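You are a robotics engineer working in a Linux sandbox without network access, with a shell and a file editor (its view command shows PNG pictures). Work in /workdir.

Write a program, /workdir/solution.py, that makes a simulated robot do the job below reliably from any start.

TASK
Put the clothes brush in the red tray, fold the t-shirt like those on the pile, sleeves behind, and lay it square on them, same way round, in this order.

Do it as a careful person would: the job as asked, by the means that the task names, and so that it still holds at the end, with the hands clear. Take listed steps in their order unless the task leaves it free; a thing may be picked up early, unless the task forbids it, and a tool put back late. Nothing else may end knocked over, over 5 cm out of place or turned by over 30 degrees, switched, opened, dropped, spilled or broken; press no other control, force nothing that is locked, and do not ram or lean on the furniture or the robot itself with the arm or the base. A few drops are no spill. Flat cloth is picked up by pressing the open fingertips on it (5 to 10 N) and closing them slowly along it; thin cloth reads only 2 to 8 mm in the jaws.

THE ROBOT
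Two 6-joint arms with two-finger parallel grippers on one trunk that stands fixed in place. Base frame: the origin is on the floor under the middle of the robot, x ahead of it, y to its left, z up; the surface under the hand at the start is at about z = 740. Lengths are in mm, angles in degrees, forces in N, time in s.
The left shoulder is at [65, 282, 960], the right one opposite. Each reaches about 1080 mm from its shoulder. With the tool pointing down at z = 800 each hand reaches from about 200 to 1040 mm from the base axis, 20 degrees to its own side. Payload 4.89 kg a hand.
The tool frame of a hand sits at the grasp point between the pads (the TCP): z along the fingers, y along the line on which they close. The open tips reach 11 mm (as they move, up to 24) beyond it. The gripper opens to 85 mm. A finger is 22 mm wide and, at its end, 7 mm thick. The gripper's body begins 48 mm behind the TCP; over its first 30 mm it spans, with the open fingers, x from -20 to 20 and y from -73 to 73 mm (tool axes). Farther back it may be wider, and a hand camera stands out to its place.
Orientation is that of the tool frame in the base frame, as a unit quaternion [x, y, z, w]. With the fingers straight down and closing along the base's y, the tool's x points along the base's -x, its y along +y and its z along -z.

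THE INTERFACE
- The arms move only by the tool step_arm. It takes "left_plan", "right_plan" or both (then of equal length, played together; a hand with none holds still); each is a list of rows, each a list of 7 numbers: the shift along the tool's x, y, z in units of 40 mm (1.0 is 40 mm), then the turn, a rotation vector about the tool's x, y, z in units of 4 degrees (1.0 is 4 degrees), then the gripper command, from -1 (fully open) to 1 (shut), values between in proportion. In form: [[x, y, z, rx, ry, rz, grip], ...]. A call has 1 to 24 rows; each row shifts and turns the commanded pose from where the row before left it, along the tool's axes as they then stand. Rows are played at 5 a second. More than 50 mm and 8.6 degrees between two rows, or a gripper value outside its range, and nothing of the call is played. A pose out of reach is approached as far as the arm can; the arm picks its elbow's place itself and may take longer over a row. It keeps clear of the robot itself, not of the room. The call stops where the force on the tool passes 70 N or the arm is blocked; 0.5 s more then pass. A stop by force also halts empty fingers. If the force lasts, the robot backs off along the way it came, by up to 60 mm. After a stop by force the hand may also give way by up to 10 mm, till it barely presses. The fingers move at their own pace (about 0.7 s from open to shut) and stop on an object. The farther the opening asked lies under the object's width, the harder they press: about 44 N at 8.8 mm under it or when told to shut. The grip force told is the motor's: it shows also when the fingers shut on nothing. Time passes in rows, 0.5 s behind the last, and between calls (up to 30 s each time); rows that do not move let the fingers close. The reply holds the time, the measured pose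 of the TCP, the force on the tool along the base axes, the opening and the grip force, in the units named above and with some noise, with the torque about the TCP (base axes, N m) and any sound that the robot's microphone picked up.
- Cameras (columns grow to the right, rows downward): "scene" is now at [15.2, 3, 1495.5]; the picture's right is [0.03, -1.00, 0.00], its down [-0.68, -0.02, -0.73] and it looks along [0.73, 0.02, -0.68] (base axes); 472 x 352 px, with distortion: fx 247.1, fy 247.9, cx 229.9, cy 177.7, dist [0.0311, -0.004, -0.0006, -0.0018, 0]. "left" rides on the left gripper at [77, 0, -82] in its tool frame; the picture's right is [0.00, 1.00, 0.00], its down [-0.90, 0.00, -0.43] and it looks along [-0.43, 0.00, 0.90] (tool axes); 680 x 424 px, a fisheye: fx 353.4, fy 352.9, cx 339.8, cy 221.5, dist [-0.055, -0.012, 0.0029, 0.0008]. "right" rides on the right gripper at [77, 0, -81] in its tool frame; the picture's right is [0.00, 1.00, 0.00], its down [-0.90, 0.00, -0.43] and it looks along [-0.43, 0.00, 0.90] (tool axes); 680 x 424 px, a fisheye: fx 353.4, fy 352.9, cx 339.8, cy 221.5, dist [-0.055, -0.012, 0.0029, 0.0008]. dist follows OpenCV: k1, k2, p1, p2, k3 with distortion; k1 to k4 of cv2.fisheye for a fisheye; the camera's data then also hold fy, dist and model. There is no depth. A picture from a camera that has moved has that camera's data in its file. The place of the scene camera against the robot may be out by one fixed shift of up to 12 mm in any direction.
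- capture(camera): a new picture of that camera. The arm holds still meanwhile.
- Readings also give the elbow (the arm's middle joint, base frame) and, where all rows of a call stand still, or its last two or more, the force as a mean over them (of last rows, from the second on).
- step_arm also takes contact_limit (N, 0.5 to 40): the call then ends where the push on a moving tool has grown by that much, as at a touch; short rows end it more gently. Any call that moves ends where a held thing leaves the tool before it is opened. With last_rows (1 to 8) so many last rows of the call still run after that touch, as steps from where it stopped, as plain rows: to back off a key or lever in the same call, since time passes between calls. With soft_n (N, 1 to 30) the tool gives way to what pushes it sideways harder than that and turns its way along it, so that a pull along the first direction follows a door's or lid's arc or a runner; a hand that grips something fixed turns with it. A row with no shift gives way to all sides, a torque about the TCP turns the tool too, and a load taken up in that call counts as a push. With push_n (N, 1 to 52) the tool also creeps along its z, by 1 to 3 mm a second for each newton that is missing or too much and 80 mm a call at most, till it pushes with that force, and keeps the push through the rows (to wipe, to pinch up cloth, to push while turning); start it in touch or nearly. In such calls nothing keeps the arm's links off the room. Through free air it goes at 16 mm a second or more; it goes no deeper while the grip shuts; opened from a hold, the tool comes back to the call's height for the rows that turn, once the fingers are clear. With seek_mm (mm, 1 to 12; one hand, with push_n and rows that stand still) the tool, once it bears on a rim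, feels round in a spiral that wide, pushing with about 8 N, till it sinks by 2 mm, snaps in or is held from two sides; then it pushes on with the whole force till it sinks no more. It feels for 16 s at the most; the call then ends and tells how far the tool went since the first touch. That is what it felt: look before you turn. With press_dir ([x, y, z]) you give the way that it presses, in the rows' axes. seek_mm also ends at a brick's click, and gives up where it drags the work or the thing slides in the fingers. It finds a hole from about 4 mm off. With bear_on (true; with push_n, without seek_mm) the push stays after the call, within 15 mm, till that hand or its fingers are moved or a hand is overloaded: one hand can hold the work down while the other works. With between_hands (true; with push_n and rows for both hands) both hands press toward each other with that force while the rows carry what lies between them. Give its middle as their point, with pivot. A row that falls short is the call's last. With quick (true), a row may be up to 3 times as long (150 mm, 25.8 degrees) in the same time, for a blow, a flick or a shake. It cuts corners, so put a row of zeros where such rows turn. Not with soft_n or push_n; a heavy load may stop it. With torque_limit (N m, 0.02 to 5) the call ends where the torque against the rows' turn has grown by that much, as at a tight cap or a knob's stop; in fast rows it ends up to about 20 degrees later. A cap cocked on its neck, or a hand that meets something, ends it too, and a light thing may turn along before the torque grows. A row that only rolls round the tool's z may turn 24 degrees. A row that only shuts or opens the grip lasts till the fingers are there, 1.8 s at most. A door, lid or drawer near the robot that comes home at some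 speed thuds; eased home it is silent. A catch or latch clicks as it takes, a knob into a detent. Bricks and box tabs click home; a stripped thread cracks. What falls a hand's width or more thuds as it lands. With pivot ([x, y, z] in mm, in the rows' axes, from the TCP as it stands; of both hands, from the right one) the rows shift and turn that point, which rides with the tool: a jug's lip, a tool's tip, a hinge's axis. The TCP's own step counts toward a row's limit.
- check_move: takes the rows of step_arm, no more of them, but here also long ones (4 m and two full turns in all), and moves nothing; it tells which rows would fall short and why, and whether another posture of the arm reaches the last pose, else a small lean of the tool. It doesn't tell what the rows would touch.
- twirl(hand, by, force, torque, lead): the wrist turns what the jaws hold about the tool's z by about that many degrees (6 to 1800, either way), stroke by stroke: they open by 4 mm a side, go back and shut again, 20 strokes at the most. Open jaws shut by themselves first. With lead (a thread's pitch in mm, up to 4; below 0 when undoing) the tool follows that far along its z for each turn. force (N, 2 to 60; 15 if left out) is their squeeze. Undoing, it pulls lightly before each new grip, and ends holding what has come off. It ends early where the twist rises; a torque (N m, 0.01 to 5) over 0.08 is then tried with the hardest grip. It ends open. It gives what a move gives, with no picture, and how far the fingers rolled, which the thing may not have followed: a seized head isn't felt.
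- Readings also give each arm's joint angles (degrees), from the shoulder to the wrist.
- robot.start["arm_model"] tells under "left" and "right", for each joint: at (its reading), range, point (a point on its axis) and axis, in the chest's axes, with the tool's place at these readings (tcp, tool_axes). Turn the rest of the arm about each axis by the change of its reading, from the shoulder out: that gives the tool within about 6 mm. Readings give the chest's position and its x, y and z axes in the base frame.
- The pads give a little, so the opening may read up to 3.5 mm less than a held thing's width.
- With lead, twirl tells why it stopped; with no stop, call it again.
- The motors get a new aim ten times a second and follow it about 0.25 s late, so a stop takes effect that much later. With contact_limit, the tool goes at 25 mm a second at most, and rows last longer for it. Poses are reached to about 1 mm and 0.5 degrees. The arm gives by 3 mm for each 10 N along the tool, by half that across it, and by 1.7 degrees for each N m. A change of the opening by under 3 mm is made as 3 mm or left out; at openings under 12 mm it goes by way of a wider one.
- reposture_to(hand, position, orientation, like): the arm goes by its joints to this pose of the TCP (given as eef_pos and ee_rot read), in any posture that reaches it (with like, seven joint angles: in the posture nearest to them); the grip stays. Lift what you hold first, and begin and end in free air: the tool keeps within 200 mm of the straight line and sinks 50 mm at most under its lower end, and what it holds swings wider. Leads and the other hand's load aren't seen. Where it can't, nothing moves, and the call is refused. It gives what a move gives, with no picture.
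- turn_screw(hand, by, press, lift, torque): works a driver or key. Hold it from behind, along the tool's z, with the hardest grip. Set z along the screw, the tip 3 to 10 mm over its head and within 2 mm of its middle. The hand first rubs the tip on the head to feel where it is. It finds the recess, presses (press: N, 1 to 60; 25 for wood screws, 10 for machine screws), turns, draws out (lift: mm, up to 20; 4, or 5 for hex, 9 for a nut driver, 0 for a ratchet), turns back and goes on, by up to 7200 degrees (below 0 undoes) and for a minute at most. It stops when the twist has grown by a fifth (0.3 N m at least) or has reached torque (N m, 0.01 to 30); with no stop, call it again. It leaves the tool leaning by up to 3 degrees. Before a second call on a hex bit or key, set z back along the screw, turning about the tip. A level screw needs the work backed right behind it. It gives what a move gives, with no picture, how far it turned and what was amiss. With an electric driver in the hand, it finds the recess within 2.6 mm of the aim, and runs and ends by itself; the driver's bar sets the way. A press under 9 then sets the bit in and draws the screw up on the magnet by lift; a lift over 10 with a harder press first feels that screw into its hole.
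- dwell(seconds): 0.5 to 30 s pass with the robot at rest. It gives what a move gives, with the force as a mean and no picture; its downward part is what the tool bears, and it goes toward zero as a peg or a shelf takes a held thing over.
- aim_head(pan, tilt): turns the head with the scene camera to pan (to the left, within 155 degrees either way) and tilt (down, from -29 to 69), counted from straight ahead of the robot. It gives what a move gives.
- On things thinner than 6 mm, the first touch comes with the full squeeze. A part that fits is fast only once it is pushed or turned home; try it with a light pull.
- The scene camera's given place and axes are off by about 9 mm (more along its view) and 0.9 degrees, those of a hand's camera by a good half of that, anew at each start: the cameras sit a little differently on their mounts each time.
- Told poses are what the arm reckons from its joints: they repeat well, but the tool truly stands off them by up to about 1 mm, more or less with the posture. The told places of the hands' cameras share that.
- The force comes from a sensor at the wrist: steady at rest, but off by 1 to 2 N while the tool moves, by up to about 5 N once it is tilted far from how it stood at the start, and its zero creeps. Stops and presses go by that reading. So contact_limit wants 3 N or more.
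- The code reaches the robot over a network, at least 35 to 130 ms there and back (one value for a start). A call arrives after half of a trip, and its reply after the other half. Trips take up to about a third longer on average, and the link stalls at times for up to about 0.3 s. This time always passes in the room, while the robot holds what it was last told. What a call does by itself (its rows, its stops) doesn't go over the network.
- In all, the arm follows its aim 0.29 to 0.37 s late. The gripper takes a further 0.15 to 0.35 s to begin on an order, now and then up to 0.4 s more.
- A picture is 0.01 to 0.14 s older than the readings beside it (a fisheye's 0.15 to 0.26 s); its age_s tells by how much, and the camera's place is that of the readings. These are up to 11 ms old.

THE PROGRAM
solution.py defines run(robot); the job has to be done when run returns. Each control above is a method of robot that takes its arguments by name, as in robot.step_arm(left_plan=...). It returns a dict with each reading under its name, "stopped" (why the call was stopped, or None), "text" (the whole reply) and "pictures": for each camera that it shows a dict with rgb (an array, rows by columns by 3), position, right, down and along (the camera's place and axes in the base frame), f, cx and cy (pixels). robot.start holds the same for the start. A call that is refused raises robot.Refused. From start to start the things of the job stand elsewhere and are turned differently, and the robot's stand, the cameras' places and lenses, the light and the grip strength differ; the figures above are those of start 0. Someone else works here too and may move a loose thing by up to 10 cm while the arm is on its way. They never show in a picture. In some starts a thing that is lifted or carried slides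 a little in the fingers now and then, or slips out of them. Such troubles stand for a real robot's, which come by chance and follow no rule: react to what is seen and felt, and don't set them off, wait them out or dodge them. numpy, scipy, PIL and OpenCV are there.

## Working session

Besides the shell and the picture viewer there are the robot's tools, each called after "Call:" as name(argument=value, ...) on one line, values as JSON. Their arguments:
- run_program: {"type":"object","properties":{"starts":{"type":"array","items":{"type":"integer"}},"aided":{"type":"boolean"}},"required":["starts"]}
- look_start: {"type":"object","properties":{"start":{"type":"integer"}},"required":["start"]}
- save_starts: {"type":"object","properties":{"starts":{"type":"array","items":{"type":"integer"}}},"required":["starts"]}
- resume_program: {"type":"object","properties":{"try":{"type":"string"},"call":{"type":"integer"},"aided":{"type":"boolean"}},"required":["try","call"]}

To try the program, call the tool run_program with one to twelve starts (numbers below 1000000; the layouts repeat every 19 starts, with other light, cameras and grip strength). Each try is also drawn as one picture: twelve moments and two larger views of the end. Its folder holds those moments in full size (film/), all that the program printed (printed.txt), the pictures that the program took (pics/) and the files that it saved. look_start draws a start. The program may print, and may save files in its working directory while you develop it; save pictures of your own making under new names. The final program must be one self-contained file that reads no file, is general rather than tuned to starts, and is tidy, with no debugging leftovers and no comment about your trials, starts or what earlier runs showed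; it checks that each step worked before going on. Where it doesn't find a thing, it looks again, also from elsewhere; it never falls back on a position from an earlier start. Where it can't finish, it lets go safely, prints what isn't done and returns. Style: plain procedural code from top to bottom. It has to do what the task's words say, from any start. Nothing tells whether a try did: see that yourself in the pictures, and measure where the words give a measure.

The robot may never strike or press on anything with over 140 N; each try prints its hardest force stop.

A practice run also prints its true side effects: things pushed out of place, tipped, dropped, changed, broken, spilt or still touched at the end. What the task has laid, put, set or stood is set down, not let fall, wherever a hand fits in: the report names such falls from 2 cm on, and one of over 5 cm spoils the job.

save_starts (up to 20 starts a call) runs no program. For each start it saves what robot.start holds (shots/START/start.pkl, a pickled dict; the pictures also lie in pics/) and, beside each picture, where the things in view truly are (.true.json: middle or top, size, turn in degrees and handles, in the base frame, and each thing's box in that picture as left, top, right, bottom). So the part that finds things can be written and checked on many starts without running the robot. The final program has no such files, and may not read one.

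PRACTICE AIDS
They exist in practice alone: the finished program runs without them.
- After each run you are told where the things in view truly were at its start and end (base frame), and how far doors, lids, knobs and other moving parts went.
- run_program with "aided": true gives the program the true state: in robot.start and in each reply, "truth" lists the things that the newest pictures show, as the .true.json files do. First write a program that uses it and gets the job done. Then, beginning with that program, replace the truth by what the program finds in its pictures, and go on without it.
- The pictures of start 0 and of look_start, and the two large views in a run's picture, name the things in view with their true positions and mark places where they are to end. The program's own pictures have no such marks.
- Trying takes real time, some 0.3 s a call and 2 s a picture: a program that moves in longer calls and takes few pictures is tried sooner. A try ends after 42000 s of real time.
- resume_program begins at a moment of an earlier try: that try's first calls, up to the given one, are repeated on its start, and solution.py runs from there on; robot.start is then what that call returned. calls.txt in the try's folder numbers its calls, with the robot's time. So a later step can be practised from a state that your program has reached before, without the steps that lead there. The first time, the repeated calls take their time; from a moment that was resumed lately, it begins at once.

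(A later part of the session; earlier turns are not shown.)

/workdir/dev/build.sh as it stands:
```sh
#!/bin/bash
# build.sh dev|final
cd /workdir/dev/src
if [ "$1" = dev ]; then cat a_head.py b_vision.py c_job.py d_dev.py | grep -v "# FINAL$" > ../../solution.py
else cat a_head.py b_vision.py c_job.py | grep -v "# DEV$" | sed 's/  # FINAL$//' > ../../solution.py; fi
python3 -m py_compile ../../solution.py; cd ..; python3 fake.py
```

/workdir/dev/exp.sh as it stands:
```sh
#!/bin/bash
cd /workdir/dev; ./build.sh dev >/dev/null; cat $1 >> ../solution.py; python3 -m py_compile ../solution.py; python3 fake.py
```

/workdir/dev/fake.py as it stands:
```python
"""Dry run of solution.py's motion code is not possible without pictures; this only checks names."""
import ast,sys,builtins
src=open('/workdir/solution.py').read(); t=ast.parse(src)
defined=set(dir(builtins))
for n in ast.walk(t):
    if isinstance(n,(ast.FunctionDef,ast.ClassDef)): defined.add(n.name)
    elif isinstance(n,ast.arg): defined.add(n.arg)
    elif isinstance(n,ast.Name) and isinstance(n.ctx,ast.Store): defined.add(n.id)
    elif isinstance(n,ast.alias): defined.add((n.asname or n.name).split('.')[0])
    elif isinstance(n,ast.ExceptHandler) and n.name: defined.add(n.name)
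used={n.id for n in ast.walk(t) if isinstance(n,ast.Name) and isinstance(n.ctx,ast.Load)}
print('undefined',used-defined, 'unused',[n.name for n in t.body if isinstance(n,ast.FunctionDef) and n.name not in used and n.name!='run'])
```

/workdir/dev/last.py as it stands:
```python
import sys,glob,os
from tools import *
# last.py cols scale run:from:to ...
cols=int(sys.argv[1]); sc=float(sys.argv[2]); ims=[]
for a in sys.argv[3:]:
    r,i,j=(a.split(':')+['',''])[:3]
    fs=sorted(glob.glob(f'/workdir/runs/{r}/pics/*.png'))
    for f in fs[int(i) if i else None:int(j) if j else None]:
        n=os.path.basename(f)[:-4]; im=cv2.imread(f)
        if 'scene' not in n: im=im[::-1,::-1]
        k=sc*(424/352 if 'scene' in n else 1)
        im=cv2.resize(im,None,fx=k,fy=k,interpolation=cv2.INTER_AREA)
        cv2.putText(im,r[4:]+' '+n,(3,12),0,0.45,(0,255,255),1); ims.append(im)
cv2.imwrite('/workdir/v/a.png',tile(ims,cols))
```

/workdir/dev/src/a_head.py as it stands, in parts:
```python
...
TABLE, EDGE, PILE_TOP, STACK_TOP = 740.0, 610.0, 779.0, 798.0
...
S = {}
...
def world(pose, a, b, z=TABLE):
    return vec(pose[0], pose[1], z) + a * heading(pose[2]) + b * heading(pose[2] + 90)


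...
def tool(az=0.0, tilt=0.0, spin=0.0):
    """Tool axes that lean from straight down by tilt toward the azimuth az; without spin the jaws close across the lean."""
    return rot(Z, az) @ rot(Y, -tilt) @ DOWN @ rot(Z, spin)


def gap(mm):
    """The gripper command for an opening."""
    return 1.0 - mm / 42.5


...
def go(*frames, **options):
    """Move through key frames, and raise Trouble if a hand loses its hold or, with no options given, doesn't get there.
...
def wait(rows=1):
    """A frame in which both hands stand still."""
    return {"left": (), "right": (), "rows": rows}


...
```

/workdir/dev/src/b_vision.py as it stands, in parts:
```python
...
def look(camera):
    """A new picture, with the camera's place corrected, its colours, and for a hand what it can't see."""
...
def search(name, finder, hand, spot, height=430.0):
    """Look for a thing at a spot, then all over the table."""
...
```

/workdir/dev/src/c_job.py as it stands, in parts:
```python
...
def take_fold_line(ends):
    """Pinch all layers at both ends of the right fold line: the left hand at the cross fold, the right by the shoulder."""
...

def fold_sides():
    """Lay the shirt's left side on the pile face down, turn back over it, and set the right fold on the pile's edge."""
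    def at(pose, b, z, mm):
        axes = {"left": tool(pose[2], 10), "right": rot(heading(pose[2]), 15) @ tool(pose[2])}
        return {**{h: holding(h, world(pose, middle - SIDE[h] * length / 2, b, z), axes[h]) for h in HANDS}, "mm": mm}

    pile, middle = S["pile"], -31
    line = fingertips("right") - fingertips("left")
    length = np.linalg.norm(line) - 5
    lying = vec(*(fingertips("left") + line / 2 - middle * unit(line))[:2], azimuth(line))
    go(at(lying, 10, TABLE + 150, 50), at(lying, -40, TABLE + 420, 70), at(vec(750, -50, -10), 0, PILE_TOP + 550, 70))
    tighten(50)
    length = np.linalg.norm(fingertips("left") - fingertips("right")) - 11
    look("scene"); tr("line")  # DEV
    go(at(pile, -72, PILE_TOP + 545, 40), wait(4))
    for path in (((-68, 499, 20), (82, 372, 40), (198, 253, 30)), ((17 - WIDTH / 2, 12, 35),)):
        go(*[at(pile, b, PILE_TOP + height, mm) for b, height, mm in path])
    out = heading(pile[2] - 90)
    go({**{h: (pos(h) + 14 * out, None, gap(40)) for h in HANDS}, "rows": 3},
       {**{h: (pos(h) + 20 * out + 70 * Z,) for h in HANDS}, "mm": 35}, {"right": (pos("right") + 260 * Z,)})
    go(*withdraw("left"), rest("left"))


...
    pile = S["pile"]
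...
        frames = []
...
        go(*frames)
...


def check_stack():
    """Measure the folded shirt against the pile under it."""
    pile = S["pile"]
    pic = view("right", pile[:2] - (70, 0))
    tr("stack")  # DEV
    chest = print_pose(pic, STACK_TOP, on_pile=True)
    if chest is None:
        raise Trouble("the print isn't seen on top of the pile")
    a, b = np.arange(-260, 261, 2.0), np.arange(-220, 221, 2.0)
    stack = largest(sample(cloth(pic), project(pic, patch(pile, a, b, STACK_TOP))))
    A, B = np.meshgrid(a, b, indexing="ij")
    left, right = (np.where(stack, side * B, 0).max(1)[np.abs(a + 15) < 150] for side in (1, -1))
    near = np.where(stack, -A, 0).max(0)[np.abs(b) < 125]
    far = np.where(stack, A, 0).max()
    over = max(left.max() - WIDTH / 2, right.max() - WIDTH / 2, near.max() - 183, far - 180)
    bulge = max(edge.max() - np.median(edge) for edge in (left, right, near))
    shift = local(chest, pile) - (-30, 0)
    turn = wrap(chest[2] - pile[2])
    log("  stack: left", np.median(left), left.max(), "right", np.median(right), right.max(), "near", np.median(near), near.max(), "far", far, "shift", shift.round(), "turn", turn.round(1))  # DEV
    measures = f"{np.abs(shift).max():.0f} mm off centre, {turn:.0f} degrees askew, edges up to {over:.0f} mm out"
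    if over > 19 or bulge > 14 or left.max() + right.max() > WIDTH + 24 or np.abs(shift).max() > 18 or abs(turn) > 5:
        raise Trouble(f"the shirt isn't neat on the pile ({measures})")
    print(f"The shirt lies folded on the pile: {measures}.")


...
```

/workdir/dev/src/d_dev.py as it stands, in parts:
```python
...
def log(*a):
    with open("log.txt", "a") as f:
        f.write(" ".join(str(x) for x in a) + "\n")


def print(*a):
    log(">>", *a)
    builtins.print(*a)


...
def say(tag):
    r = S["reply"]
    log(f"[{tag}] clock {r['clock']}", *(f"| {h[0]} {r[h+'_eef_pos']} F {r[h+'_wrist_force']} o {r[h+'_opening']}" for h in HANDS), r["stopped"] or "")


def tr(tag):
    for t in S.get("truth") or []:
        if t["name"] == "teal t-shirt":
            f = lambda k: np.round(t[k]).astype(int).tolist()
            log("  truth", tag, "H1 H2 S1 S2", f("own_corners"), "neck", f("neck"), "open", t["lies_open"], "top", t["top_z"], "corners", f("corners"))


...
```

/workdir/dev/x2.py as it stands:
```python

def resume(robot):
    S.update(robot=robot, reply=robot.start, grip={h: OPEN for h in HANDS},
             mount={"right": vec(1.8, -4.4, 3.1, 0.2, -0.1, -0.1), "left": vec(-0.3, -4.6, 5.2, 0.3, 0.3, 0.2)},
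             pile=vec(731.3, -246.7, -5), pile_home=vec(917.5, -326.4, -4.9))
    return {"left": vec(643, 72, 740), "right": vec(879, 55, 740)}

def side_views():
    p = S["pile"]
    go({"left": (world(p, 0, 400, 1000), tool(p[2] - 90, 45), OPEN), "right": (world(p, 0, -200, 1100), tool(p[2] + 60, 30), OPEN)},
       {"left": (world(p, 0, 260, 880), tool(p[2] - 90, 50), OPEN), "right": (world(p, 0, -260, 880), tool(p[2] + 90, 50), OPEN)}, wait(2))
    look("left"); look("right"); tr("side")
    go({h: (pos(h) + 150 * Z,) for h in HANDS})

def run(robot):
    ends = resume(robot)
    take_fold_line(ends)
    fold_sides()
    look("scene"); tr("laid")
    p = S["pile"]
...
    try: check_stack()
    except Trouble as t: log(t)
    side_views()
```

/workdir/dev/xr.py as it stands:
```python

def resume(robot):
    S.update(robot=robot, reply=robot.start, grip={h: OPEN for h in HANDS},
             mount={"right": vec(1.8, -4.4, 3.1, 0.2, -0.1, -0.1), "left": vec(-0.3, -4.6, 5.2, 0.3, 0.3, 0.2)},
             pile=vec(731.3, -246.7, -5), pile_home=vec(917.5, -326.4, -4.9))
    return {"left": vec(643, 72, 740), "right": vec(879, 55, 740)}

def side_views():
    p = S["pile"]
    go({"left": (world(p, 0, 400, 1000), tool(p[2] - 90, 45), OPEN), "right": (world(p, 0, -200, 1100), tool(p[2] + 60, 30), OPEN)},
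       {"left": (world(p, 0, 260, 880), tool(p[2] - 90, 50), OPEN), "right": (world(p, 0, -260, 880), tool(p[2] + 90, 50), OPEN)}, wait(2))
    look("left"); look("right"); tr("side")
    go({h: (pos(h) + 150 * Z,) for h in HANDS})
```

Call:
resume_program(try="027_start2", call=100, aided=true)

```text
start 2: the program ran to its end; ended at 251 s after 34 calls; force stops 0; side effects: tee pile was pushed out of place; tee caddy was pushed out of place; picture: runs/030_start2/film.png
truly, at the start (base frame, mm): clothes brush middle [912.0, -307.0, 795.0], turned -80.0 degrees; tee caddy top [822.0, 452.0, 744.0], turned -73.0 degrees; teal t-shirt middle [893.0, -12.0, 784.0], its own corners (two of the hem, then the upper outer ends) [[885.0, 82.0, 743.0], [911.0, -23.0, 742.0], [767.0, 68.0, 752.0], [952.0, 57.0, 741.0]], the middle of its top edge [861.0, -121.0, 744.0], 12% lying open; folded teal t-shirt middle [922.0, -326.0, 769.0], turned -94.0 degrees; folded teal t-shirt middle [916.0, -320.0, 750.0], turned -97.0 degrees; red tray middle [822.0, 452.0, 757.0], turned -73.0 degrees
truly, at the end (base frame, mm): clothes brush middle [739.0, 887.0, 760.0], turned -79.0 degrees; teal t-shirt middle [709.0, -242.0, 790.0], its own corners (two of the hem, then the upper outer ends) [[852.0, -247.0, 781.0], [832.0, -313.0, 783.0], [753.0, -195.0, 792.0], [763.0, -281.0, 780.0]], the middle of its top edge [884.0, -260.0, 781.0], 29% lying open; folded teal t-shirt middle [736.0, -249.0, 769.0], turned -94.0 degrees; folded teal t-shirt middle [731.0, -242.0, 750.0], turned -97.0 degrees; face cloth middle [638.0, -803.0, 743.0], its own corners [[740.0, -681.0, 744.0], [523.0, -698.0, 743.0], [539.0, -917.0, 743.0], [756.0, -900.0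, 743.0]], 100% lying open
The shirt lies folded on the pile: 6 mm off centre, -0 degrees askew, edges up to 3 mm out.
```

```bash
cd /workdir/dev; grep -v "^   rows\|truth" ../runs/030_start2/log.txt | sed 's/stopped.*//; s/\.0//g' | cut -c1-200; python3 last.py 2 0.8 030_start2:-2:
```

```text
  pinch {'left': (array([643.,  72., 740.]), -4), 'right': (array([879.,  55., 740.]), -4)}
[pinched] clock 197.6 | l [637.1, 72.2, 770.2] F [0.7, -1.3, 8.8] o 6.5 | r [876.3, 56.2, 769.1] F [-1.7, -1.1, 6.8] o 7.2 
[taut 244] clock 202 | l [593.7, -22.3, 1348.8] F [2.1, -1.1, -0.1] o 6.5 | r [831.5, -76.7, 1341.1] F [-1.6, 0.1, -1.8] o 6.8 
  TOP laid 822 [709, -242, 791] [[134, -144, 788], [134, 147, 790], [-185, 124, 809], [-178, -138, 793]]
[pressed] clock 224.6 | l [618.5, -116.5, 797.9] F [0.2, 0.6, 11] o 86 | r [560, -481.5, 1080.9] F [-0.3, -0.3, -0.5] o 85.1 
  TOP pat -125 813 [709, -242, 790] [[134, -144, 788], [134, 147, 790], [-185, 127, 799], [-178, -138, 793]]
[pressed] clock 229.6 | l [732.2, -126.1, 797.8] F [-0.6, 2.9, 12.6] o 86 | r [559.9, -481.2, 1080.8] F [-0.3, -0.2, -0.6] o 85.1 
  TOP pat -10 812 [709, -242, 790] [[134, -144, 789], [134, 148, 790], [-184, 127, 800], [-178, -138, 793]]
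[pressed] clock 235.7 | l [831.1, -136.2, 802.4] F [-4.7, 2.3, 12.8] o 86 | r [560, -480.9, 1080.9] F [-0.2, -0.5, -1] o 85.1 
  TOP pat 90 812 [709, -242, 790] [[134, -145, 789], [134, 147, 790], [-184, 127, 800], [-178, -138, 793]]
  TOP later 812 [709, -242, 790] [[134, -145, 789], [134, 147, 790], [-184, 127, 800], [-178, -138, 793]]
  dots 5 (698-237j) scale 1 error 2.2
  stack: left 142 144 right 138 142 near 184 186 far 158 shift [-4.  6.] turn -0.2
>> The shirt lies folded on the pile: 6 mm off centre, -0 degrees askew, edges up to 3 mm out.
```

View /workdir/v/a.png

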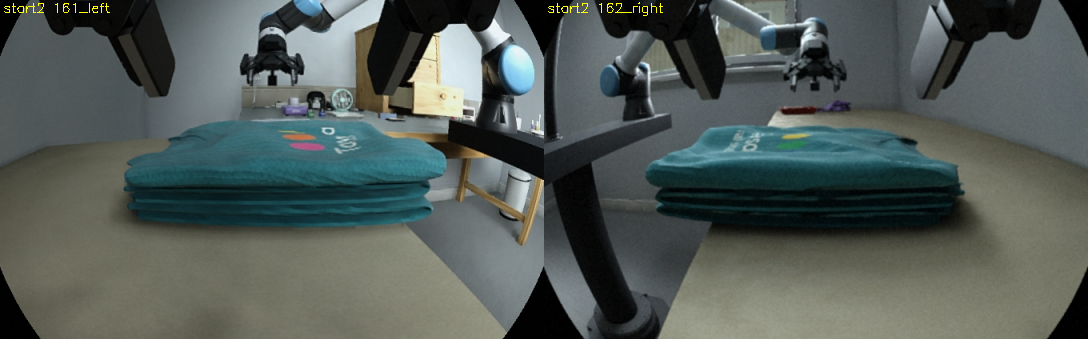

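```bash
cd /workdir/dev; python3 - <<'EOF'
p='src/c_job.py'; s=open(p).read()
s=s.replace('''def check_stack():''','''def press_flat():
    """Pat the folded shirt down with the open fingertips, row by row, which sets its folds."""
    pile = S["pile"]
    for i, b in enumerate((122, 70, 10, -55, -115)):
        frames = []
        for a in (-138, -28, 82)[::(-1) ** i]:
            above, on = ((world(pile, a, b, PILE_TOP + height), tool(pile[2] + 90), gap(50)) for height in (80, 31))
            frames += [{"right": above}, {"right": on, "rows": 2}, {"right": on, "rows": 2}, {"right": above, "rows": 2}]
        go(*frames)
        look("scene"); tr(f"pressed {b}")  # DEV


def check_stack():''')
s=s.replace('''    fold_sides()
    check_stack()''','''    fold_sides()
    press_flat()
    check_stack()''')
open(p,'w').write(s)
EOF
cat xr.py - > x2.py <<'EOF'

def run(robot):
    ends = resume(robot)
    take_fold_line(ends)
    fold_sides()
    look("scene"); tr("laid")
    p = S["pile"]
    press_flat()
    go({"right": (world(p, -28, 0, PILE_TOP + 80),)}, {"right": (world(p, -28, 0, PILE_TOP + 31),), "rows": 2}, wait(2)); say("force")
    go({"right": (world(p, -28, 0, PILE_TOP + 80),)})
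    try: check_stack()
    except Trouble as t: log(t)
    side_views()
EOF
./exp.sh x2.py
```

```text
undefined set() unused []
```

Call:
resume_program(try="027_start2", call=100, aided=true)

```text
start 2: the program ran to its end; ended at 260 s after 31 calls; force stops 0; side effects: tee pile was pushed out of place; tee caddy was pushed out of place; picture: runs/031_start2/film.png
truly, at the start (base frame, mm): clothes brush middle [912.0, -307.0, 795.0], turned -80.0 degrees; tee caddy top [822.0, 452.0, 744.0], turned -73.0 degrees; teal t-shirt middle [893.0, -12.0, 784.0], its own corners (two of the hem, then the upper outer ends) [[885.0, 82.0, 743.0], [911.0, -23.0, 742.0], [767.0, 68.0, 752.0], [952.0, 57.0, 741.0]], the middle of its top edge [861.0, -121.0, 744.0], 12% lying open; folded teal t-shirt middle [922.0, -326.0, 769.0], turned -94.0 degrees; folded teal t-shirt middle [916.0, -320.0, 750.0], turned -97.0 degrees; red tray middle [822.0, 452.0, 757.0], turned -73.0 degrees
truly, at the end (base frame, mm): clothes brush middle [739.0, 887.0, 760.0], turned -79.0 degrees; teal t-shirt middle [707.0, -243.0, 789.0], its own corners (two of the hem, then the upper outer ends) [[852.0, -229.0, 781.0], [834.0, -315.0, 783.0], [753.0, -195.0, 789.0], [754.0, -300.0, 780.0]], the middle of its top edge [883.0, -260.0, 781.0], 29% lying open; folded teal t-shirt middle [736.0, -248.0, 769.0], turned -94.0 degrees; folded teal t-shirt middle [731.0, -242.0, 750.0], turned -97.0 degrees; face cloth middle [638.0, -803.0, 743.0], its own corners [[740.0, -681.0, 744.0], [523.0, -698.0, 743.0], [539.0, -917.0, 743.0], [756.0, -900.0, 743.0]], 100% lying open
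The shirt lies folded on the pile: 6 mm off centre, 1 degrees askew, edges up to 3 mm out.
```

```bash
cd /workdir/dev; grep -v "^   rows" ../runs/031_start2/log.txt | sed 's/stopped.*//; s/\.0//g; s/H1.*open//' | cut -c1-200; python3 last.py 3 0.65 031_start2:-3:
```

```text
  pinch {'left': (array([643.,  72., 740.]), -4), 'right': (array([879.,  55., 740.]), -4)}
[pinched] clock 198.2 | l [636.5, 71.4, 770.4] F [2.2, -3.1, 8.4] o 6.8 | r [876.8, 56.1, 769.2] F [-0.7, -1, 7.7] o 7.6 
[taut 246] clock 202.7 | l [593.3, -20.4, 1347.8] F [2.3, -0.6, -0.2] o 6.5 | r [833.1, -74.2, 1342.3] F [-1.8, 0.2, -2.3] o 7.2 
  truth line  07 top 1346 corners [[893, -85, 1303], [930, -52, 1130], [586, 15, 960], [575, -48, 1263]]
  truth laid  0.28 top 827 corners [[851, -405, 785], [871, -117, 797], [559, -107, 806], [542, -366, 793]]
  truth pressed 122  0.28 top 818 corners [[851, -404, 786], [871, -115, 783], [562, -102, 797], [541, -366, 793]]
  truth pressed 70  0.28 top 813 corners [[851, -404, 786], [871, -115, 784], [561, -101, 797], [541, -366, 793]]
  truth pressed 10  0.28 top 813 corners [[851, -404, 786], [871, -115, 784], [561, -101, 797], [541, -366, 793]]
  truth pressed -55  0.28 top 813 corners [[851, -404, 786], [871, -115, 784], [561, -101, 797], [541, -367, 792]]
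  truth pressed -115  0.29 top 813 corners [[851, -404, 786], [871, -115, 784], [561, -101, 797], [540, -367, 790]]
[force] clock 252.9 | l [558.2, 519.3, 1083.3] F [-0.1, -0.1, -0.3] o 85.1 | r [703.6, -243.5, 811.2] F [-0.2, 0.1, 1.8] o 50 
  truth stack  0.29 top 813 corners [[852, -404, 786], [871, -115, 784], [561, -101, 797], [540, -367, 790]]
  dots 5 (696-240j) scale 11 error 0.9
  stack: left 140 142 right 141 144 near 184 186 far 156 shift [-6.  3.] turn 0.9
>> The shirt lies folded on the pile: 6 mm off centre, 1 degrees askew, edges up to 3 mm out.
  truth side  0.29 top 813 corners [[852, -404, 786], [871, -115, 784], [561, -101, 797], [540, -367, 790]]
```

View /workdir/v/a.png

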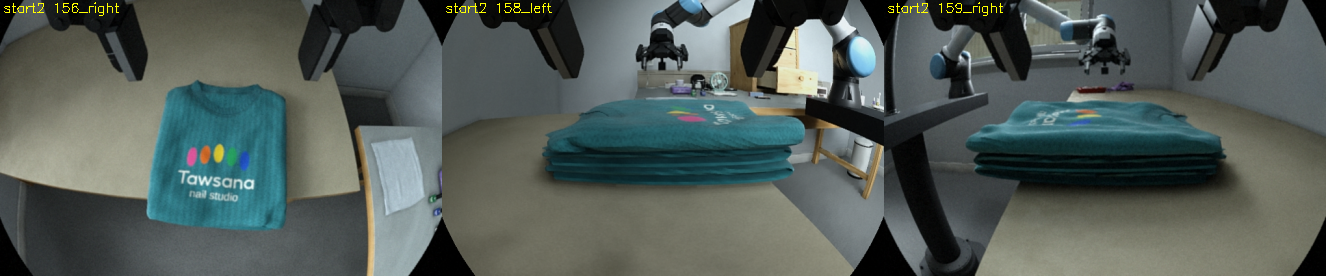

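```bash
cd /workdir/dev; sed -i 's/for height in (80, 31))/for height in (80, 29))/; /tr(f"pressed {b}")/d' src/c_job.py; sed -i 's/^    press_flat()$/    look("scene"); tr("unpressed")  # DEV\n    press_flat()/' src/c_job.py; ./build.sh dev
```

```text
undefined set() unused []
```

Call:
run_program(starts=[1,7,10,12,15,16], aided=true)

```text
start 1: the program ran to its end; ended at 654 s after 289 calls; force stops 1, the hardest at 70 N; side effects: none; picture: runs/032_start1/film.png
truly, at the start (base frame, mm): clothes brush middle [908.0, -324.0, 795.0], turned -82.0 degrees; tee caddy top [840.0, 417.0, 744.0], turned -109.0 degrees; teal t-shirt middle [847.0, -29.0, 784.0], its own corners (two of the hem, then the upper outer ends) [[855.0, -122.0, 743.0], [829.0, -18.0, 742.0], [972.0, -109.0, 752.0], [788.0, -97.0, 741.0]], the middle of its top edge [879.0, 81.0, 744.0], 12% lying open; red tray middle [840.0, 417.0, 757.0], turned -109.0 degrees
truly, at the end (base frame, mm): clothes brush middle [846.0, 443.0, 760.0], turned -108.0 degrees; tee caddy top [838.0, 416.0, 744.0], turned -109.0 degrees; teal t-shirt middle [889.0, -332.0, 789.0], its own corners (two of the hem, then the upper outer ends) [[1021.0, -327.0, 781.0], [1022.0, -414.0, 781.0], [939.0, -285.0, 789.0], [953.0, -385.0, 780.0]], the middle of its top edge [1072.0, -351.0, 781.0], 30% lying open; red tray middle [838.0, 416.0, 757.0], turned -109.0 degrees
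The shirt isn't done yet: the hold is lost.
The shirt lies folded on the pile: 5 mm off centre, -2 degrees askew, edges up to 9 mm out.
Looking at the pile again: stopped in row 20 (right hand): the force on the tool passed its limit at 70 N (the readings are from after the stop); the commanded pose is now the measured one.
Done.

start 7: the program ran to its end; ended at 495 s after 227 calls; force stops 0; side effects: none; picture: runs/032_start7/film.png
truly, at the start (base frame, mm): clothes brush middle [889.0, -403.0, 795.0], turned -70.0 degrees; tee caddy top [831.0, 446.0, 744.0], turned -75.0 degrees; teal t-shirt middle [847.0, -29.0, 784.0], its own corners (two of the hem, then the upper outer ends) [[855.0, -122.0, 743.0], [829.0, -18.0, 742.0], [972.0, -109.0, 752.0], [788.0, -97.0, 741.0]], the middle of its top edge [879.0, 81.0, 744.0], 12% lying open; folded teal t-shirt middle [902.0, -419.0, 769.0], turned -83.0 degrees; folded teal t-shirt middle [895.0, -414.0, 750.0], turned -86.0 degrees; red tray middle [831.0, 446.0, 757.0], turned -75.0 degrees
truly, at the end (base frame, mm): clothes brush middle [828.0, 464.0, 760.0], turned -75.0 degrees; tee caddy top [831.0, 446.0, 744.0], turned -75.0 degrees; teal t-shirt middle [871.0, -411.0, 789.0], its own corners (two of the hem, then the upper outer ends) [[1011.0, -379.0, 781.0], [1020.0, -449.0, 781.0], [906.0, -352.0, 789.0], [924.0, -459.0, 780.0]], the middle of its top edge [1049.0, -394.0, 781.0], 29% lying open; red tray middle [831.0, 446.0, 757.0], turned -75.0 degrees
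The shirt isn't done yet: the side seams lie too far away.
The shirt lies folded on the pile: 4 mm off centre, -1 degrees askew, edges up to 2 mm out.
Done.

start 10: the program ran to its end; ended at 328 s after 161 calls; force stops 1, the hardest at 70 N; side effects: none; picture: runs/032_start10/film.png
truly, at the start (base frame, mm): clothes brush middle [892.0, -305.0, 795.0], turned -58.0 degrees; tee caddy top [798.0, 432.0, 744.0], turned -112.0 degrees; teal t-shirt middle [847.0, -29.0, 784.0], its own corners (two of the hem, then the upper outer ends) [[855.0, -122.0, 743.0], [829.0, -18.0, 742.0], [972.0, -109.0, 752.0], [788.0, -97.0, 741.0]], the middle of its top edge [879.0, 81.0, 744.0], 12% lying open; red tray middle [798.0, 432.0, 757.0], turned -112.0 degrees
truly, at the end (base frame, mm): clothes brush middle [808.0, 453.0, 760.0], turned -109.0 degrees; tee caddy top [798.0, 430.0, 744.0], turned -111.0 degrees; teal t-shirt middle [873.0, -315.0, 790.0], its own corners (two of the hem, then the upper outer ends) [[992.0, -276.0, 781.0], [1023.0, -339.0, 782.0], [909.0, -265.0, 798.0], [922.0, -337.0, 782.0]], the middle of its top edge [1048.0, -242.0, 781.0], 30% lying open; red tray middle [798.0, 430.0, 757.0], turned -111.0 degrees
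The shirt lies folded on the pile: 7 mm off centre, -0 degrees askew, edges up to 6 mm out.
Looking at the pile again: stopped in row 19 (right hand): the force on the tool passed its limit at 70 N (the readings are from after the stop); the commanded pose is now the measured one.
Done.

start 12: the program ran to its end; ended at 471 s after 233 calls; force stops 1, the hardest at 70 N; side effects: none; picture: runs/032_start12/film.png
truly, at the start (base frame, mm): clothes brush middle [909.0, -356.0, 795.0], turned -61.0 degrees; tee caddy top [786.0, 422.0, 744.0], turned -99.0 degrees; teal t-shirt middle [893.0, -12.0, 784.0], its own corners (two of the hem, then the upper outer ends) [[885.0, 82.0, 743.0], [911.0, -23.0, 742.0], [767.0, 68.0, 752.0], [952.0, 57.0, 741.0]], the middle of its top edge [861.0, -121.0, 744.0], 12% lying open; face cloth middle [638.0, -803.0, 743.0], its own corners [[740.0, -681.0, 744.0], [523.0, -698.0, 743.0], [539.0, -917.0, 743.0], [756.0, -900.0, 743.0]], 100% lying open; brush cap middle [520.0, -960.0, 779.0], turned 180.0 degrees; brush cap middle [465.0, -990.0, 779.0], turned 180.0 degrees; settled polish bottle middle [520.0, -960.0, 765.0], turned 180.0 degrees; settled polish bottle middle [465.0, -990.0, 765.0], turned 180.0 degrees; red tray middle [786.0, 422.0, 757.0], turned -99.0 degrees
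truly, at the end (base frame, mm): clothes brush middle [788.0, 427.0, 760.0], turned -98.0 degrees; tee caddy top [785.0, 420.0, 744.0], turned -98.0 degrees; teal t-shirt middle [959.0, 116.0, 760.0], its own corners (two of the hem, then the upper outer ends) [[996.0, -60.0, 794.0], [696.0, -74.0, 742.0], [1005.0, -94.0, 771.0], [976.0, 466.0, 741.0]], the middle of its top edge [1022.0, 105.0, 765.0], 31% lying open; red tray middle [785.0, 420.0, 757.0], turned -98.0 degrees
The shirt isn't done yet: the hold is lost.
Looking at the pile again: stopped in row 19 (right hand): the force on the tool passed its limit at 70 N (the readings are from after the stop); the commanded pose is now the measured one.
The shirt isn't done yet: the shirt doesn't open out.
Giving up: dev limit.
Not done: the shirt isn't neatly folded on the pile.

start 15: the program ran to its end; ended at 395 s after 195 calls; force stops 0; side effects: none; picture: runs/032_start15/film.png
truly, at the start (base frame, mm): clothes brush middle [945.0, -343.0, 795.0], turned -92.0 degrees; tee caddy top [806.0, 443.0, 744.0], turned -71.0 degrees; teal t-shirt middle [847.0, -29.0, 784.0], its own corners (two of the hem, then the upper outer ends) [[855.0, -122.0, 743.0], [829.0, -18.0, 742.0], [972.0, -109.0, 752.0], [788.0, -97.0, 741.0]], the middle of its top edge [879.0, 81.0, 744.0], 12% lying open; red tray middle [806.0, 443.0, 757.0], turned -71.0 degrees; face cloth middle [638.0, -803.0, 743.0], its own corners [[740.0, -681.0, 744.0], [523.0, -698.0, 743.0], [539.0, -917.0, 743.0], [756.0, -900.0, 743.0]], 100% lying open; brush cap middle [520.0, -960.0, 779.0], turned 180.0 degrees; brush cap middle [465.0, -990.0, 779.0], turned 180.0 degrees; settled polish bottle middle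 [520.0, -960.0, 765.0], turned 180.0 degrees; settled polish bottle middle [465.0, -990.0, 765.0], turned 180.0 degrees
truly, at the end (base frame, mm): clothes brush middle [802.0, 454.0, 760.0], turned -70.0 degrees; tee caddy top [805.0, 442.0, 744.0], turned -70.0 degrees; teal t-shirt middle [914.0, 232.0, 750.0], its own corners (two of the hem, then the upper outer ends) [[1009.0, -188.0, 753.0], [679.0, 23.0, 742.0], [844.0, 393.0, 754.0], [728.0, 264.0, 742.0]], the middle of its top edge [977.0, 513.0, 750.0], 49% lying open; red tray middle [805.0, 442.0, 757.0], turned -70.0 degrees
The shirt isn't done yet: the shirt's tip can't be pinched.
The shirt isn't done yet: the shirt doesn't open out.
Giving up: dev limit.
Not done: the shirt isn't neatly folded on the pile.

start 16: the program ran to its end; ended at 485 s after 223 calls; force stops 2, the hardest at 70 N; side effects: none; picture: runs/032_start16/film.png
truly, at the start (base frame, mm): clothes brush middle [931.0, -347.0, 795.0], turned -63.0 degrees; tee caddy top [815.0, 425.0, 744.0], turned -76.0 degrees; teal t-shirt middle [847.0, -29.0, 784.0], its own corners (two of the hem, then the upper outer ends) [[855.0, -122.0, 743.0], [829.0, -18.0, 742.0], [972.0, -109.0, 752.0], [788.0, -97.0, 741.0]], the middle of its top edge [879.0, 81.0, 744.0], 12% lying open; red tray middle [815.0, 425.0, 757.0], turned -76.0 degrees; folded teal t-shirt middle [946.0, -362.0, 769.0], turned -77.0 degrees; folded teal t-shirt middle [939.0, -358.0, 750.0], turned -80.0 degrees
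truly, at the end (base frame, mm): clothes brush middle [814.0, 436.0, 760.0], turned -77.0 degrees; tee caddy top [815.0, 424.0, 744.0], turned -76.0 degrees; teal t-shirt middle [907.0, -359.0, 790.0], its own corners (two of the hem, then the upper outer ends) [[1035.0, -345.0, 781.0], [1062.0, -383.0, 781.0], [939.0, -307.0, 799.0], [954.0, -363.0, 780.0]], the middle of its top edge [1080.0, -313.0, 781.0], 29% lying open; red tray middle [815.0, 424.0, 757.0], turned -76.0 degrees
Looking for the brush again: the brush isn't in the hand.
The shirt lies folded on the pile: 4 mm off centre, -2 degrees askew, edges up to 9 mm out.
Looking at the pile again: stopped in row 20 (right hand): the force on the tool passed its limit at 70 N (the readings are from after the stop); the commanded pose is now the measured one.
Looking at the pile again: stopped in row 12 (right hand): the force on the tool passed its limit at 70 N (the readings are from after the stop); the commanded pose is now the measured one.
Done.
```

```bash
cd /workdir/dev; cat > lg.sh <<'EOF'
#!/bin/bash
for d in "$@"; do echo "== $d"; grep -v "^   rows.* $" /workdir/runs/$d/log.txt | grep -v "^calibrated\|changed by as much\|^  tray\|^  brush\|^  dots" | sed 's/\.[0-9]\([],]\)/\1/g; s/F \[[^]]*\] //g; s/ corners.*//; s/, /,/g; s/H1 H2 S1 S2//; s/array//g; s/\.\([],]\)/\1/g; s/,740\]/]/g; s/  */ /g; s/ truth / T /; s/the force on the tool.*//; s/'"'"'//g' | cut -c1-150; done
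EOF
./lg.sh 032_start15 | sed -n '3,200p'
```

```text
STEP take_sleeves clock 87.3 real 87
 T tip [[855,-122,743],[829,-18,742],[972,-109,752],[788,-97,741]] neck [879,81,744] open 0.12 top 884.0
 pinch {right: (([781,-26]),-9)}
[pinched] clock 96.0 | l [560,520,1080] o 84.8 | r [782,-25,787] o 6.5 
 T hang 780 [[780,215,1278],[703,105,1213],[721,178,1210],[821,211,1244]] neck [764,136,1281] open 0.09 top 1591.0
 T tip [[804,-423,788],[642,-483,741],[726,-415,752],[834,-478,774]] neck [719,-548,741] open 0.16 top 913.0
 T tip [[804,-423,788],[642,-483,741],[726,-415,752],[834,-478,774]] neck [719,-548,741] open 0.16 top 913.0
 T tip [[804,-423,788],[642,-483,741],[726,-415,752],[834,-478,774]] neck [719,-548,741] open 0.16 top 913.0
 T tip [[804,-423,788],[642,-483,741],[726,-415,752],[834,-478,774]] neck [719,-548,741] open 0.16 top 913.0
>> The shirt isnt done yet: the shirts tip cant be pinched.
[TROUBLE] clock 110.3 | l [747,247,1170] o 84.8 | r [763,-678,888] o 5.1 
 T trouble [[804,-423,788],[642,-483,741],[726,-415,752],[834,-478,774]] neck [719,-548,741] open 0.16 top 913.0
 pile [ 944.6 -361.6 -16] [([951,-363,769],-16.0),([946,-356,750],-19.0)]
STEP take_sleeves clock 127.8 real 745
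 T tip [[831,156,741],[739,64,747],[822,115,741],[896,122,741]] neck [843,32,743] open 0.13 top 867.0
 pinch {right: (([760,126]),-5)}
[pinched] clock 135.3 | l [559,520,1079] o 85.3 | r [761,128,770] o 7.3 
 T hang 530 [[691,145,1373],[741,165,1437],[746,127,1066],[771,218,1034]] neck [801,109,1049] open 0.09 top 1593.0
 T tip [[772,-285,742],[791,-328,781],[695,53,758],[763,135,741]] neck [755,38,741] open 0.29 top 883.0
 pinch {left: (([772,111]),-74)}
[pinched] clock 153.5 | l [771,110,766] o 6.5 | r [764,-423,885] o 4.9 
 T diagonal 547 546 [[638,-11,1126],[701,-88,1205],[669,55,846],[663,494,1371]] neck [665,383,1018] open 0.14 top 1382.0
 T tip [[931,-10,761],[1046,-76,741],[683,56,741],[964,480,759]] neck [835,391,742] open 0.49 top 813.0
 pinch {right: (([705, 65]),14)}
[pinched] clock 172.2 | l [560,521,1082] o 85.3 | r [706,66,766] o 4.1 
 T hang 748 [[737,169,839],[760,185,1064],[735,132,1556],[793,292,938]] neck [695,131,1254] open 0.09 top 1582.0
 T tip [[645,11,742],[744,-139,753],[761,-659,876],[742,20,770]] neck [683,-343,742] open 0.29 top 881.0
 pinch {left: (([692, -4]),-86)}
[pinched] clock 185.8 | l [694,-4,769] o 6.8 | r [761,-643,887] o 3.5 
 T diagonal 653 379 [[638,534,1340],[661,296,1016],[664,-141,1366],[697,447,1092]] neck [614,187,1234] open 0.18 top 1379.0
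 T laid [[945,554,742],[716,291,742],[996,-136,859],[807,446,742]] neck [916,191,769] open 0.31 top 864.0
 match [1025.75 66.16 -160.98 0.03] rms 4.0
 T tip [[945,554,742],[716,291,742],[997,-151,751],[807,446,742]] neck [916,193,768] open 0.33 top 804.0
 pinch {right: (([742,279]),-28)}
[pinched] clock 217.3 | l [560,520,1080] o 84.8 | r [745,285,763] o 4.1 
 T hang 780 [[847,156,1131],[746,134,1549],[791,64,1036],[690,191,796]] neck [738,102,877] open 0.08 top 1566.0
 T tip [[804,-373,781],[766,-704,861],[757,-271,748],[672,53,750]] neck [730,-78,742] open 0.38 top 882.0
 pinch {left: (([687, 24]),-77)}
[pinched] clock 230.5 | l [688,23,766] o 3.5 | r [763,-677,888] o 3.5 
 T diagonal 715 504 [[639,122,1026],[670,-182,1350],[674,87,884],[662,589,1365]] neck [669,433,1035] open 0.15 top 1373.0
 T laid [[796,126,749],[999,-178,840],[673,88,741],[962,555,766]] neck [806,436,742] open 0.52 top 862.0
 match [ 996.15 -56.22 -108.39 -0.04] rms 3.2
 T tip [[796,126,749],[983,-173,742],[673,88,741],[960,548,768]] neck [806,436,742] open 0.57 top 795.0
 pinch {right: (([697,108]),10)}
[pinched] clock 256.1 | l [558,518,1078] o 84.8 | r [697,107,766] o 6.5 
 T hang 678 [[805,217,837],[783,96,1070],[746,137,1552],[778,293,934]] neck [689,136,1254] open 0.09 top 1580.0
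 T tip [[692,46,742],[834,-125,742],[764,-592,867],[698,72,748]] neck [708,-288,742] open 0.29 top 883.0
 pinch {left: (([726, 63]),-72)}
[pinched] clock 270.2 | l [726,60,768] o 5.7 | r [763,-571,885] o 3.5 
 T diagonal 644 370 [[649,528,1336],[686,282,1008],[666,-140,1359],[656,540,1350]] neck [628,179,1213] open 0.19 top 1378.0
 T laid [[1000,547,755],[730,294,742],[998,-134,852],[1018,531,765]] neck [884,178,762] open 0.37 top 869.0
 match [1029.96 123.83 -171.28 0.03] rms 4.8
 T tip [[1000,547,755],[730,294,742],[1017,-151,752],[1018,531,765]] neck [884,179,761] open 0.38 top 776.0
 pinch {right: (([742,275]),-31)}
[pinched] clock 298.1 | l [558,518,1079] o 85.3 | r [740,281,763] o 1.9 
 T hang 780 [[849,218,1126],[756,132,1544],[766,143,1022],[623,220,789]] neck [856,161,864] open 0.12 top 1566.0
 T tip [[805,-446,781],[773,-689,862],[793,-208,745],[640,-157,741]] neck [808,-2,747] open 0.32 top 883.0
 pinch {left: (([745, 12]),-105)}
[pinched] clock 315.6 | l [744,12,766] o 3.2 | r [763,-680,890] o 1.9 
 T diagonal 704 443 [[673,30,947],[673,-158,1350],[679,277,1042],[619,505,1079]] neck [664,548,1315] open 0.15 top 1375.0
 T laid [[687,32,752],[1010,-156,847],[786,274,748],[804,494,760]] neck [1032,538,751] open 0.56 top 866.0
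 match [1066.35 198.53 -158.79 0.02] rms 4.5
 T tip [[687,32,752],[1011,-161,756],[786,274,748],[804,494,760]] neck [1032,538,751] open 0.58 top 795.0
 pinch {right: (([708, 53]),14)}
[pinched] clock 336.2 | l [560,519,1080] o 85.3 | r [709,54,766] o 5.1 
 T hang 696 [[747,131,1549],[686,134,1175],[796,199,854],[765,125,1055]] neck [693,289,924] open 0.08 top 1579.0
 T tip [[756,-624,873],[685,-326,745],[751,8,750],[753,-200,741]] neck [672,59,748] open 0.3 top 881.0
 pinch {left: (([739, 77]),-83)}
[pinched] clock 348.9 | l [740,77,766] o 4.1 | r [754,-594,887] o 4.1 
 T diagonal 683 420 [[664,-170,1364],[668,13,966],[652,527,1082],[659,260,1025]] neck [662,527,1305] open 0.14 top 1374.0
 T laid [[999,-166,857],[679,23,742],[790,537,747],[727,262,742]] neck [998,524,750] open 0.54 top 865.0
 match [1101.67 -190.2 -96.71 0.01] rms 2.6
>> The shirt isnt done yet: the shirt doesnt open out.
[TROUBLE] clock 363.2 | l [560,520,1078] o 85.3 | r [723,82,1069] o 85.3 
 T trouble [[1009,-188,753],[679,23,742],[790,537,747],[727,262,742]] neck [998,524,749] open 0.56 top 775.0
>> Giving up: dev limit.
STEP clear_hands clock 363.2 real 3368
STEP return_pile clock 371.4 real 3372
STEP return_tray clock 371.4 real 3372
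STEP clear_hands clock 386.5 real 3408
 T end [[1009,-188,753],[679,23,742],[844,393,754],[728,264,742]] neck [977,513,750] open 0.49 top 790.0
>> Not done: the shirt isnt neatly folded on the pile.
```

```bash
cd /workdir/dev; cat > turns.py <<'EOF'
import sys,re,glob,numpy as np
N=['H1','H2','S1','S2','N']
def pts(l):
    m=re.search(r'S2 (\[\[.*?\]\]) neck (\[.*?\])',l); return np.array(eval(m[1])+[eval(m[2])],float)
def who(P,p):
    d=np.linalg.norm(P-p,axis=1); return '+'.join(f'{N[i]}:{d[i]:.0f}' for i in np.argsort(d)[:2] if d[i]<110 or i==d.argmin())
for pat in sys.argv[1:]:
  for run in sorted(glob.glob(f'/workdir/runs/{pat}')):
    out=[f'== {run[14:]}']
    for l in open(run+'/log.txt'):
        if 'truth hang' in l:
            P=pts(l); L=l.split()[2]; out.append(f'\n  hang {L if L!="H1" else ""} (true {1570-P[:,2].min():.0f} {N[P[:,2].argmin()]})')
        if 'truth diagonal' in l:
            P=pts(l); w=float(l.split()[2]); out.append(f'R {who(P,[660,200-w/2,1356])} L {who(P,[660,200+w/2,1356])} span {w:.0f}')
        if l.startswith('  match'): out.append('rms'+l.split()[-1])
        if 'truth sleeves' in l: out.append('SLEEVES')
        if 'truth flat' in l: P=pts(l); out.append(f'hem {P[0,0]:.0f} {P[1,0]:.0f}')
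        if 'half:' in l: out.append('half '+re.search(r'length (\d+)',l)[1])
        if l.startswith('>>'): out.append('\n  '+l.strip()[:90])
    print(*out)
EOF
python3 turns.py '027_*' '032_*'
```

```text
== 027_start2 
  hang 727 (true 710 H1) R S1:17 L H1:40 span 719 rms1.9 SLEEVES rms1.0 rms0.9 hem 639 639 half 350 
  >> The shirt lies folded on the pile: 10 mm off centre, -1 degrees askew, edges up to 5 mm 
  >> Done.
== 027_start3 
  hang 780 (true 726 H1) R S1:16 L H1:33 span 724 rms1.6 SLEEVES rms0.8 rms0.9 hem 632 629 half 352 
  >> The shirt lies folded on the pile: 7 mm off centre, 1 degrees askew, edges up to 4 mm o 
  >> Not done: the pile isn't back in its place (stopped in row 18 (right hand): the force o
== 027_start4 
  hang 407 (true 356 H2) R N:284 L H2:28 span 345 
  hang 678 (true 712 H1) R S1:16 L H1:28 span 714 rms1.2 SLEEVES rms0.9 rms0.9 hem 660 666 half 362 
  >> The shirt lies folded on the pile: 12 mm off centre, -2 degrees askew, edges up to 2 mm 
  >> Done.
== 027_start5 
  hang 443 (true 389 S1) R N:298 L H2:24 span 371 
  hang 758 (true 726 H1) R S1:15 L H1:33 span 733 rms0.7 SLEEVES rms0.9 rms1.0 hem 651 689 
  >> The shirt isn't done yet: the side seams lie too far away. 
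  hang 621 (true 587 S1) R H1:71 L S1:22 span 630 rms3.1 
  hang 657 (true 706 H2) R S2:66 L H2:114 span 644 rms1.0 
  hang 780 (true 765 H1) R S1:15 L H1:27 span 743 rms1.5 SLEEVES rms0.9 rms1.0 hem 647 654 half 364 
  >> The shirt isn't done yet: a hand fell short. 
  >> Giving up: dev limit. 
  >> Not done: the shirt isn't neatly folded on the pile; the hands aren't clear (a hand fel
== 027_start6 
  hang 710 (true 704 H1) R S1:22 L H1:39 span 715 rms1.4 SLEEVES rms1.0 rms1.3 hem 635 661 half 360 
  >> The shirt lies folded on the pile: 11 mm off centre, 2 degrees askew, edges up to 6 mm  
  >> Done.
== 027_start8 
  hang 717 (true 718 H1) R S1:18 L H1:24 span 723 rms2.0 SLEEVES rms1.0 rms0.9 hem 637 635 half 346 
  >> The shirt lies folded on the pile: 7 mm off centre, -1 degrees askew, edges up to 8 mm  
  >> Done.
== 032_start1 
  hang 427 (true 389 S1) R N:302 L S1:48+H2:51 span 323 
  hang 647 (true 698 H2) R S2:52 L H2:24 span 646 rms1.7 
  hang 757 (true 755 H1) R S1:13 L H1:30 span 747 rms1.9 SLEEVES rms0.9 rms1.0 hem 648 667 
  >> The shirt isn't done yet: the hold is lost. 
  hang 513 (true 544 S2) R S1:202 L S2:19 span 503 
  hang 726 (true 743 S1) R H1:35 L S1:26 span 727 rms3.1 
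  hang 699 (true 718 H2) R S2:21 L S1:17 span 644 rms5.3 
  hang 688 (true 603 N) R H2:207 L N:42 span 630 rms4.7 
  hang 563 (true 517 N) R H2:98 L N:30 span 485 
  hang 780 (true 782 H1) R S1:27 L H1:30 span 680 rms1.5 SLEEVES rms1.3 rms1.4 hem 663 642 half 365 
  >> The shirt lies folded on the pile: 5 mm off centre, -2 degrees askew, edges up to 9 mm  
  >> Looking at the pile again: stopped in row 20 (right hand): the force on the tool passed 
  >> Done.
== 032_start10 
  hang 386 (true 363 H2) R N:289 L H2:61 span 333 
  hang 723 (true 708 H1) R S1:26 L H1:27 span 733 rms1.2 SLEEVES rms1.0 rms1.0 hem 648 679 half 372 
  >> The shirt lies folded on the pile: 7 mm off centre, -0 degrees askew, edges up to 6 mm  
  >> Looking at the pile again: stopped in row 19 (right hand): the force on the tool passed 
  >> Done.
== 032_start12 
  hang 732 (true 708 H1) R S1:19 L H1:49 span 703 rms0.9 SLEEVES rms1.0 rms1.1 hem 633 633 half 348 
  >> The shirt isn't done yet: the hold is lost. 
  >> Looking at the pile again: stopped in row 19 (right hand): the force on the tool passed 
  hang 659 (true 658 H2) R S2:93 L H2:27 span 573 
  hang 780 (true 780 S1) R H1:21 L S1:37 span 743 rms3.2 
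  hang 723 (true 730 H2) R S2:17 L H2:29 span 649 rms4.6 
  hang 780 (true 771 S1) R H1:31 L S1:23 span 753 rms5.1 
  hang 689 (true 733 H2) R S2:30 L H2:27 span 702 rms1.4 
  hang 515 (true 510 S2) R H1:22 L S2:25 span 489 
  >> The shirt isn't done yet: the shirt doesn't open out. 
  >> Giving up: dev limit. 
  >> Not done: the shirt isn't neatly folded on the pile.
== 032_start15 
  hang 780 (true 360 S1) 
  >> The shirt isn't done yet: the shirt's tip can't be pinched. 
  hang 530 (true 536 S2) R H2:157 L S2:26 span 547 
  hang 748 (true 731 H1) R S1:18 L H1:28 span 653 rms4.0 
  hang 780 (true 774 S2) R H2:27 L S2:33 span 715 rms3.2 
  hang 678 (true 733 H1) R S1:19 L S2:19+H1:24 span 644 rms4.8 
  hang 780 (true 781 S2) R H2:16 L N:41 span 704 rms4.5 
  hang 696 (true 716 S1) R H1:30 L N:53 span 683 rms2.6 
  >> The shirt isn't done yet: the shirt doesn't open out. 
  >> Giving up: dev limit. 
  >> Not done: the shirt isn't neatly folded on the pile.
== 032_start16 
  >> Looking for the brush again: the brush isn't in the hand. 
  hang 396 (true 369 H2) R N:282 L H2:27 span 346 
  hang 648 (true 720 H1) R S1:13 L S2:26+H1:76 span 646 rms3.6 
  hang 689 (true 673 H1) R N:56 L H1:43 span 664 rms5.0 
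  hang 780 (true 763 H2) R S2:7 L H2:25 span 722 rms1.9 
  hang 760 (true 771 H1) R S1:38 L H1:32 span 714 rms0.7 SLEEVES rms0.9 rms0.9 hem 656 638 half 358 
  >> The shirt lies folded on the pile: 4 mm off centre, -2 degrees askew, edges up to 9 mm  
  >> Looking at the pile again: stopped in row 20 (right hand): the force on the tool passed 
  >> Looking at the pile again: stopped in row 12 (right hand): the force on the tool passed 
  >> Done.
== 032_start7 
  hang 424 (true 385 S1) R N:292 L H2:30 span 368 
  hang 749 (true 737 H1) R S1:20 L H1:31 span 730 rms1.9 SLEEVES rms0.8 rms1.0 hem 682 692 
  >> The shirt isn't done yet: the side seams lie too far away. 
  hang 586 (true 619 S1) R H1:85 L S1:21 span 634 rms2.7 
  hang 640 (true 703 H2) R S2:86 L H2:30 span 677 rms1.0 
  hang 780 (true 756 H1) R S1:22 L H1:35 span 746 rms1.3 SLEEVES rms1.1 rms1.1 hem 660 656 half 359 
  >> The shirt lies folded on the pile: 4 mm off centre, -1 degrees askew, edges up to 2 mm  
  >> Done.
```

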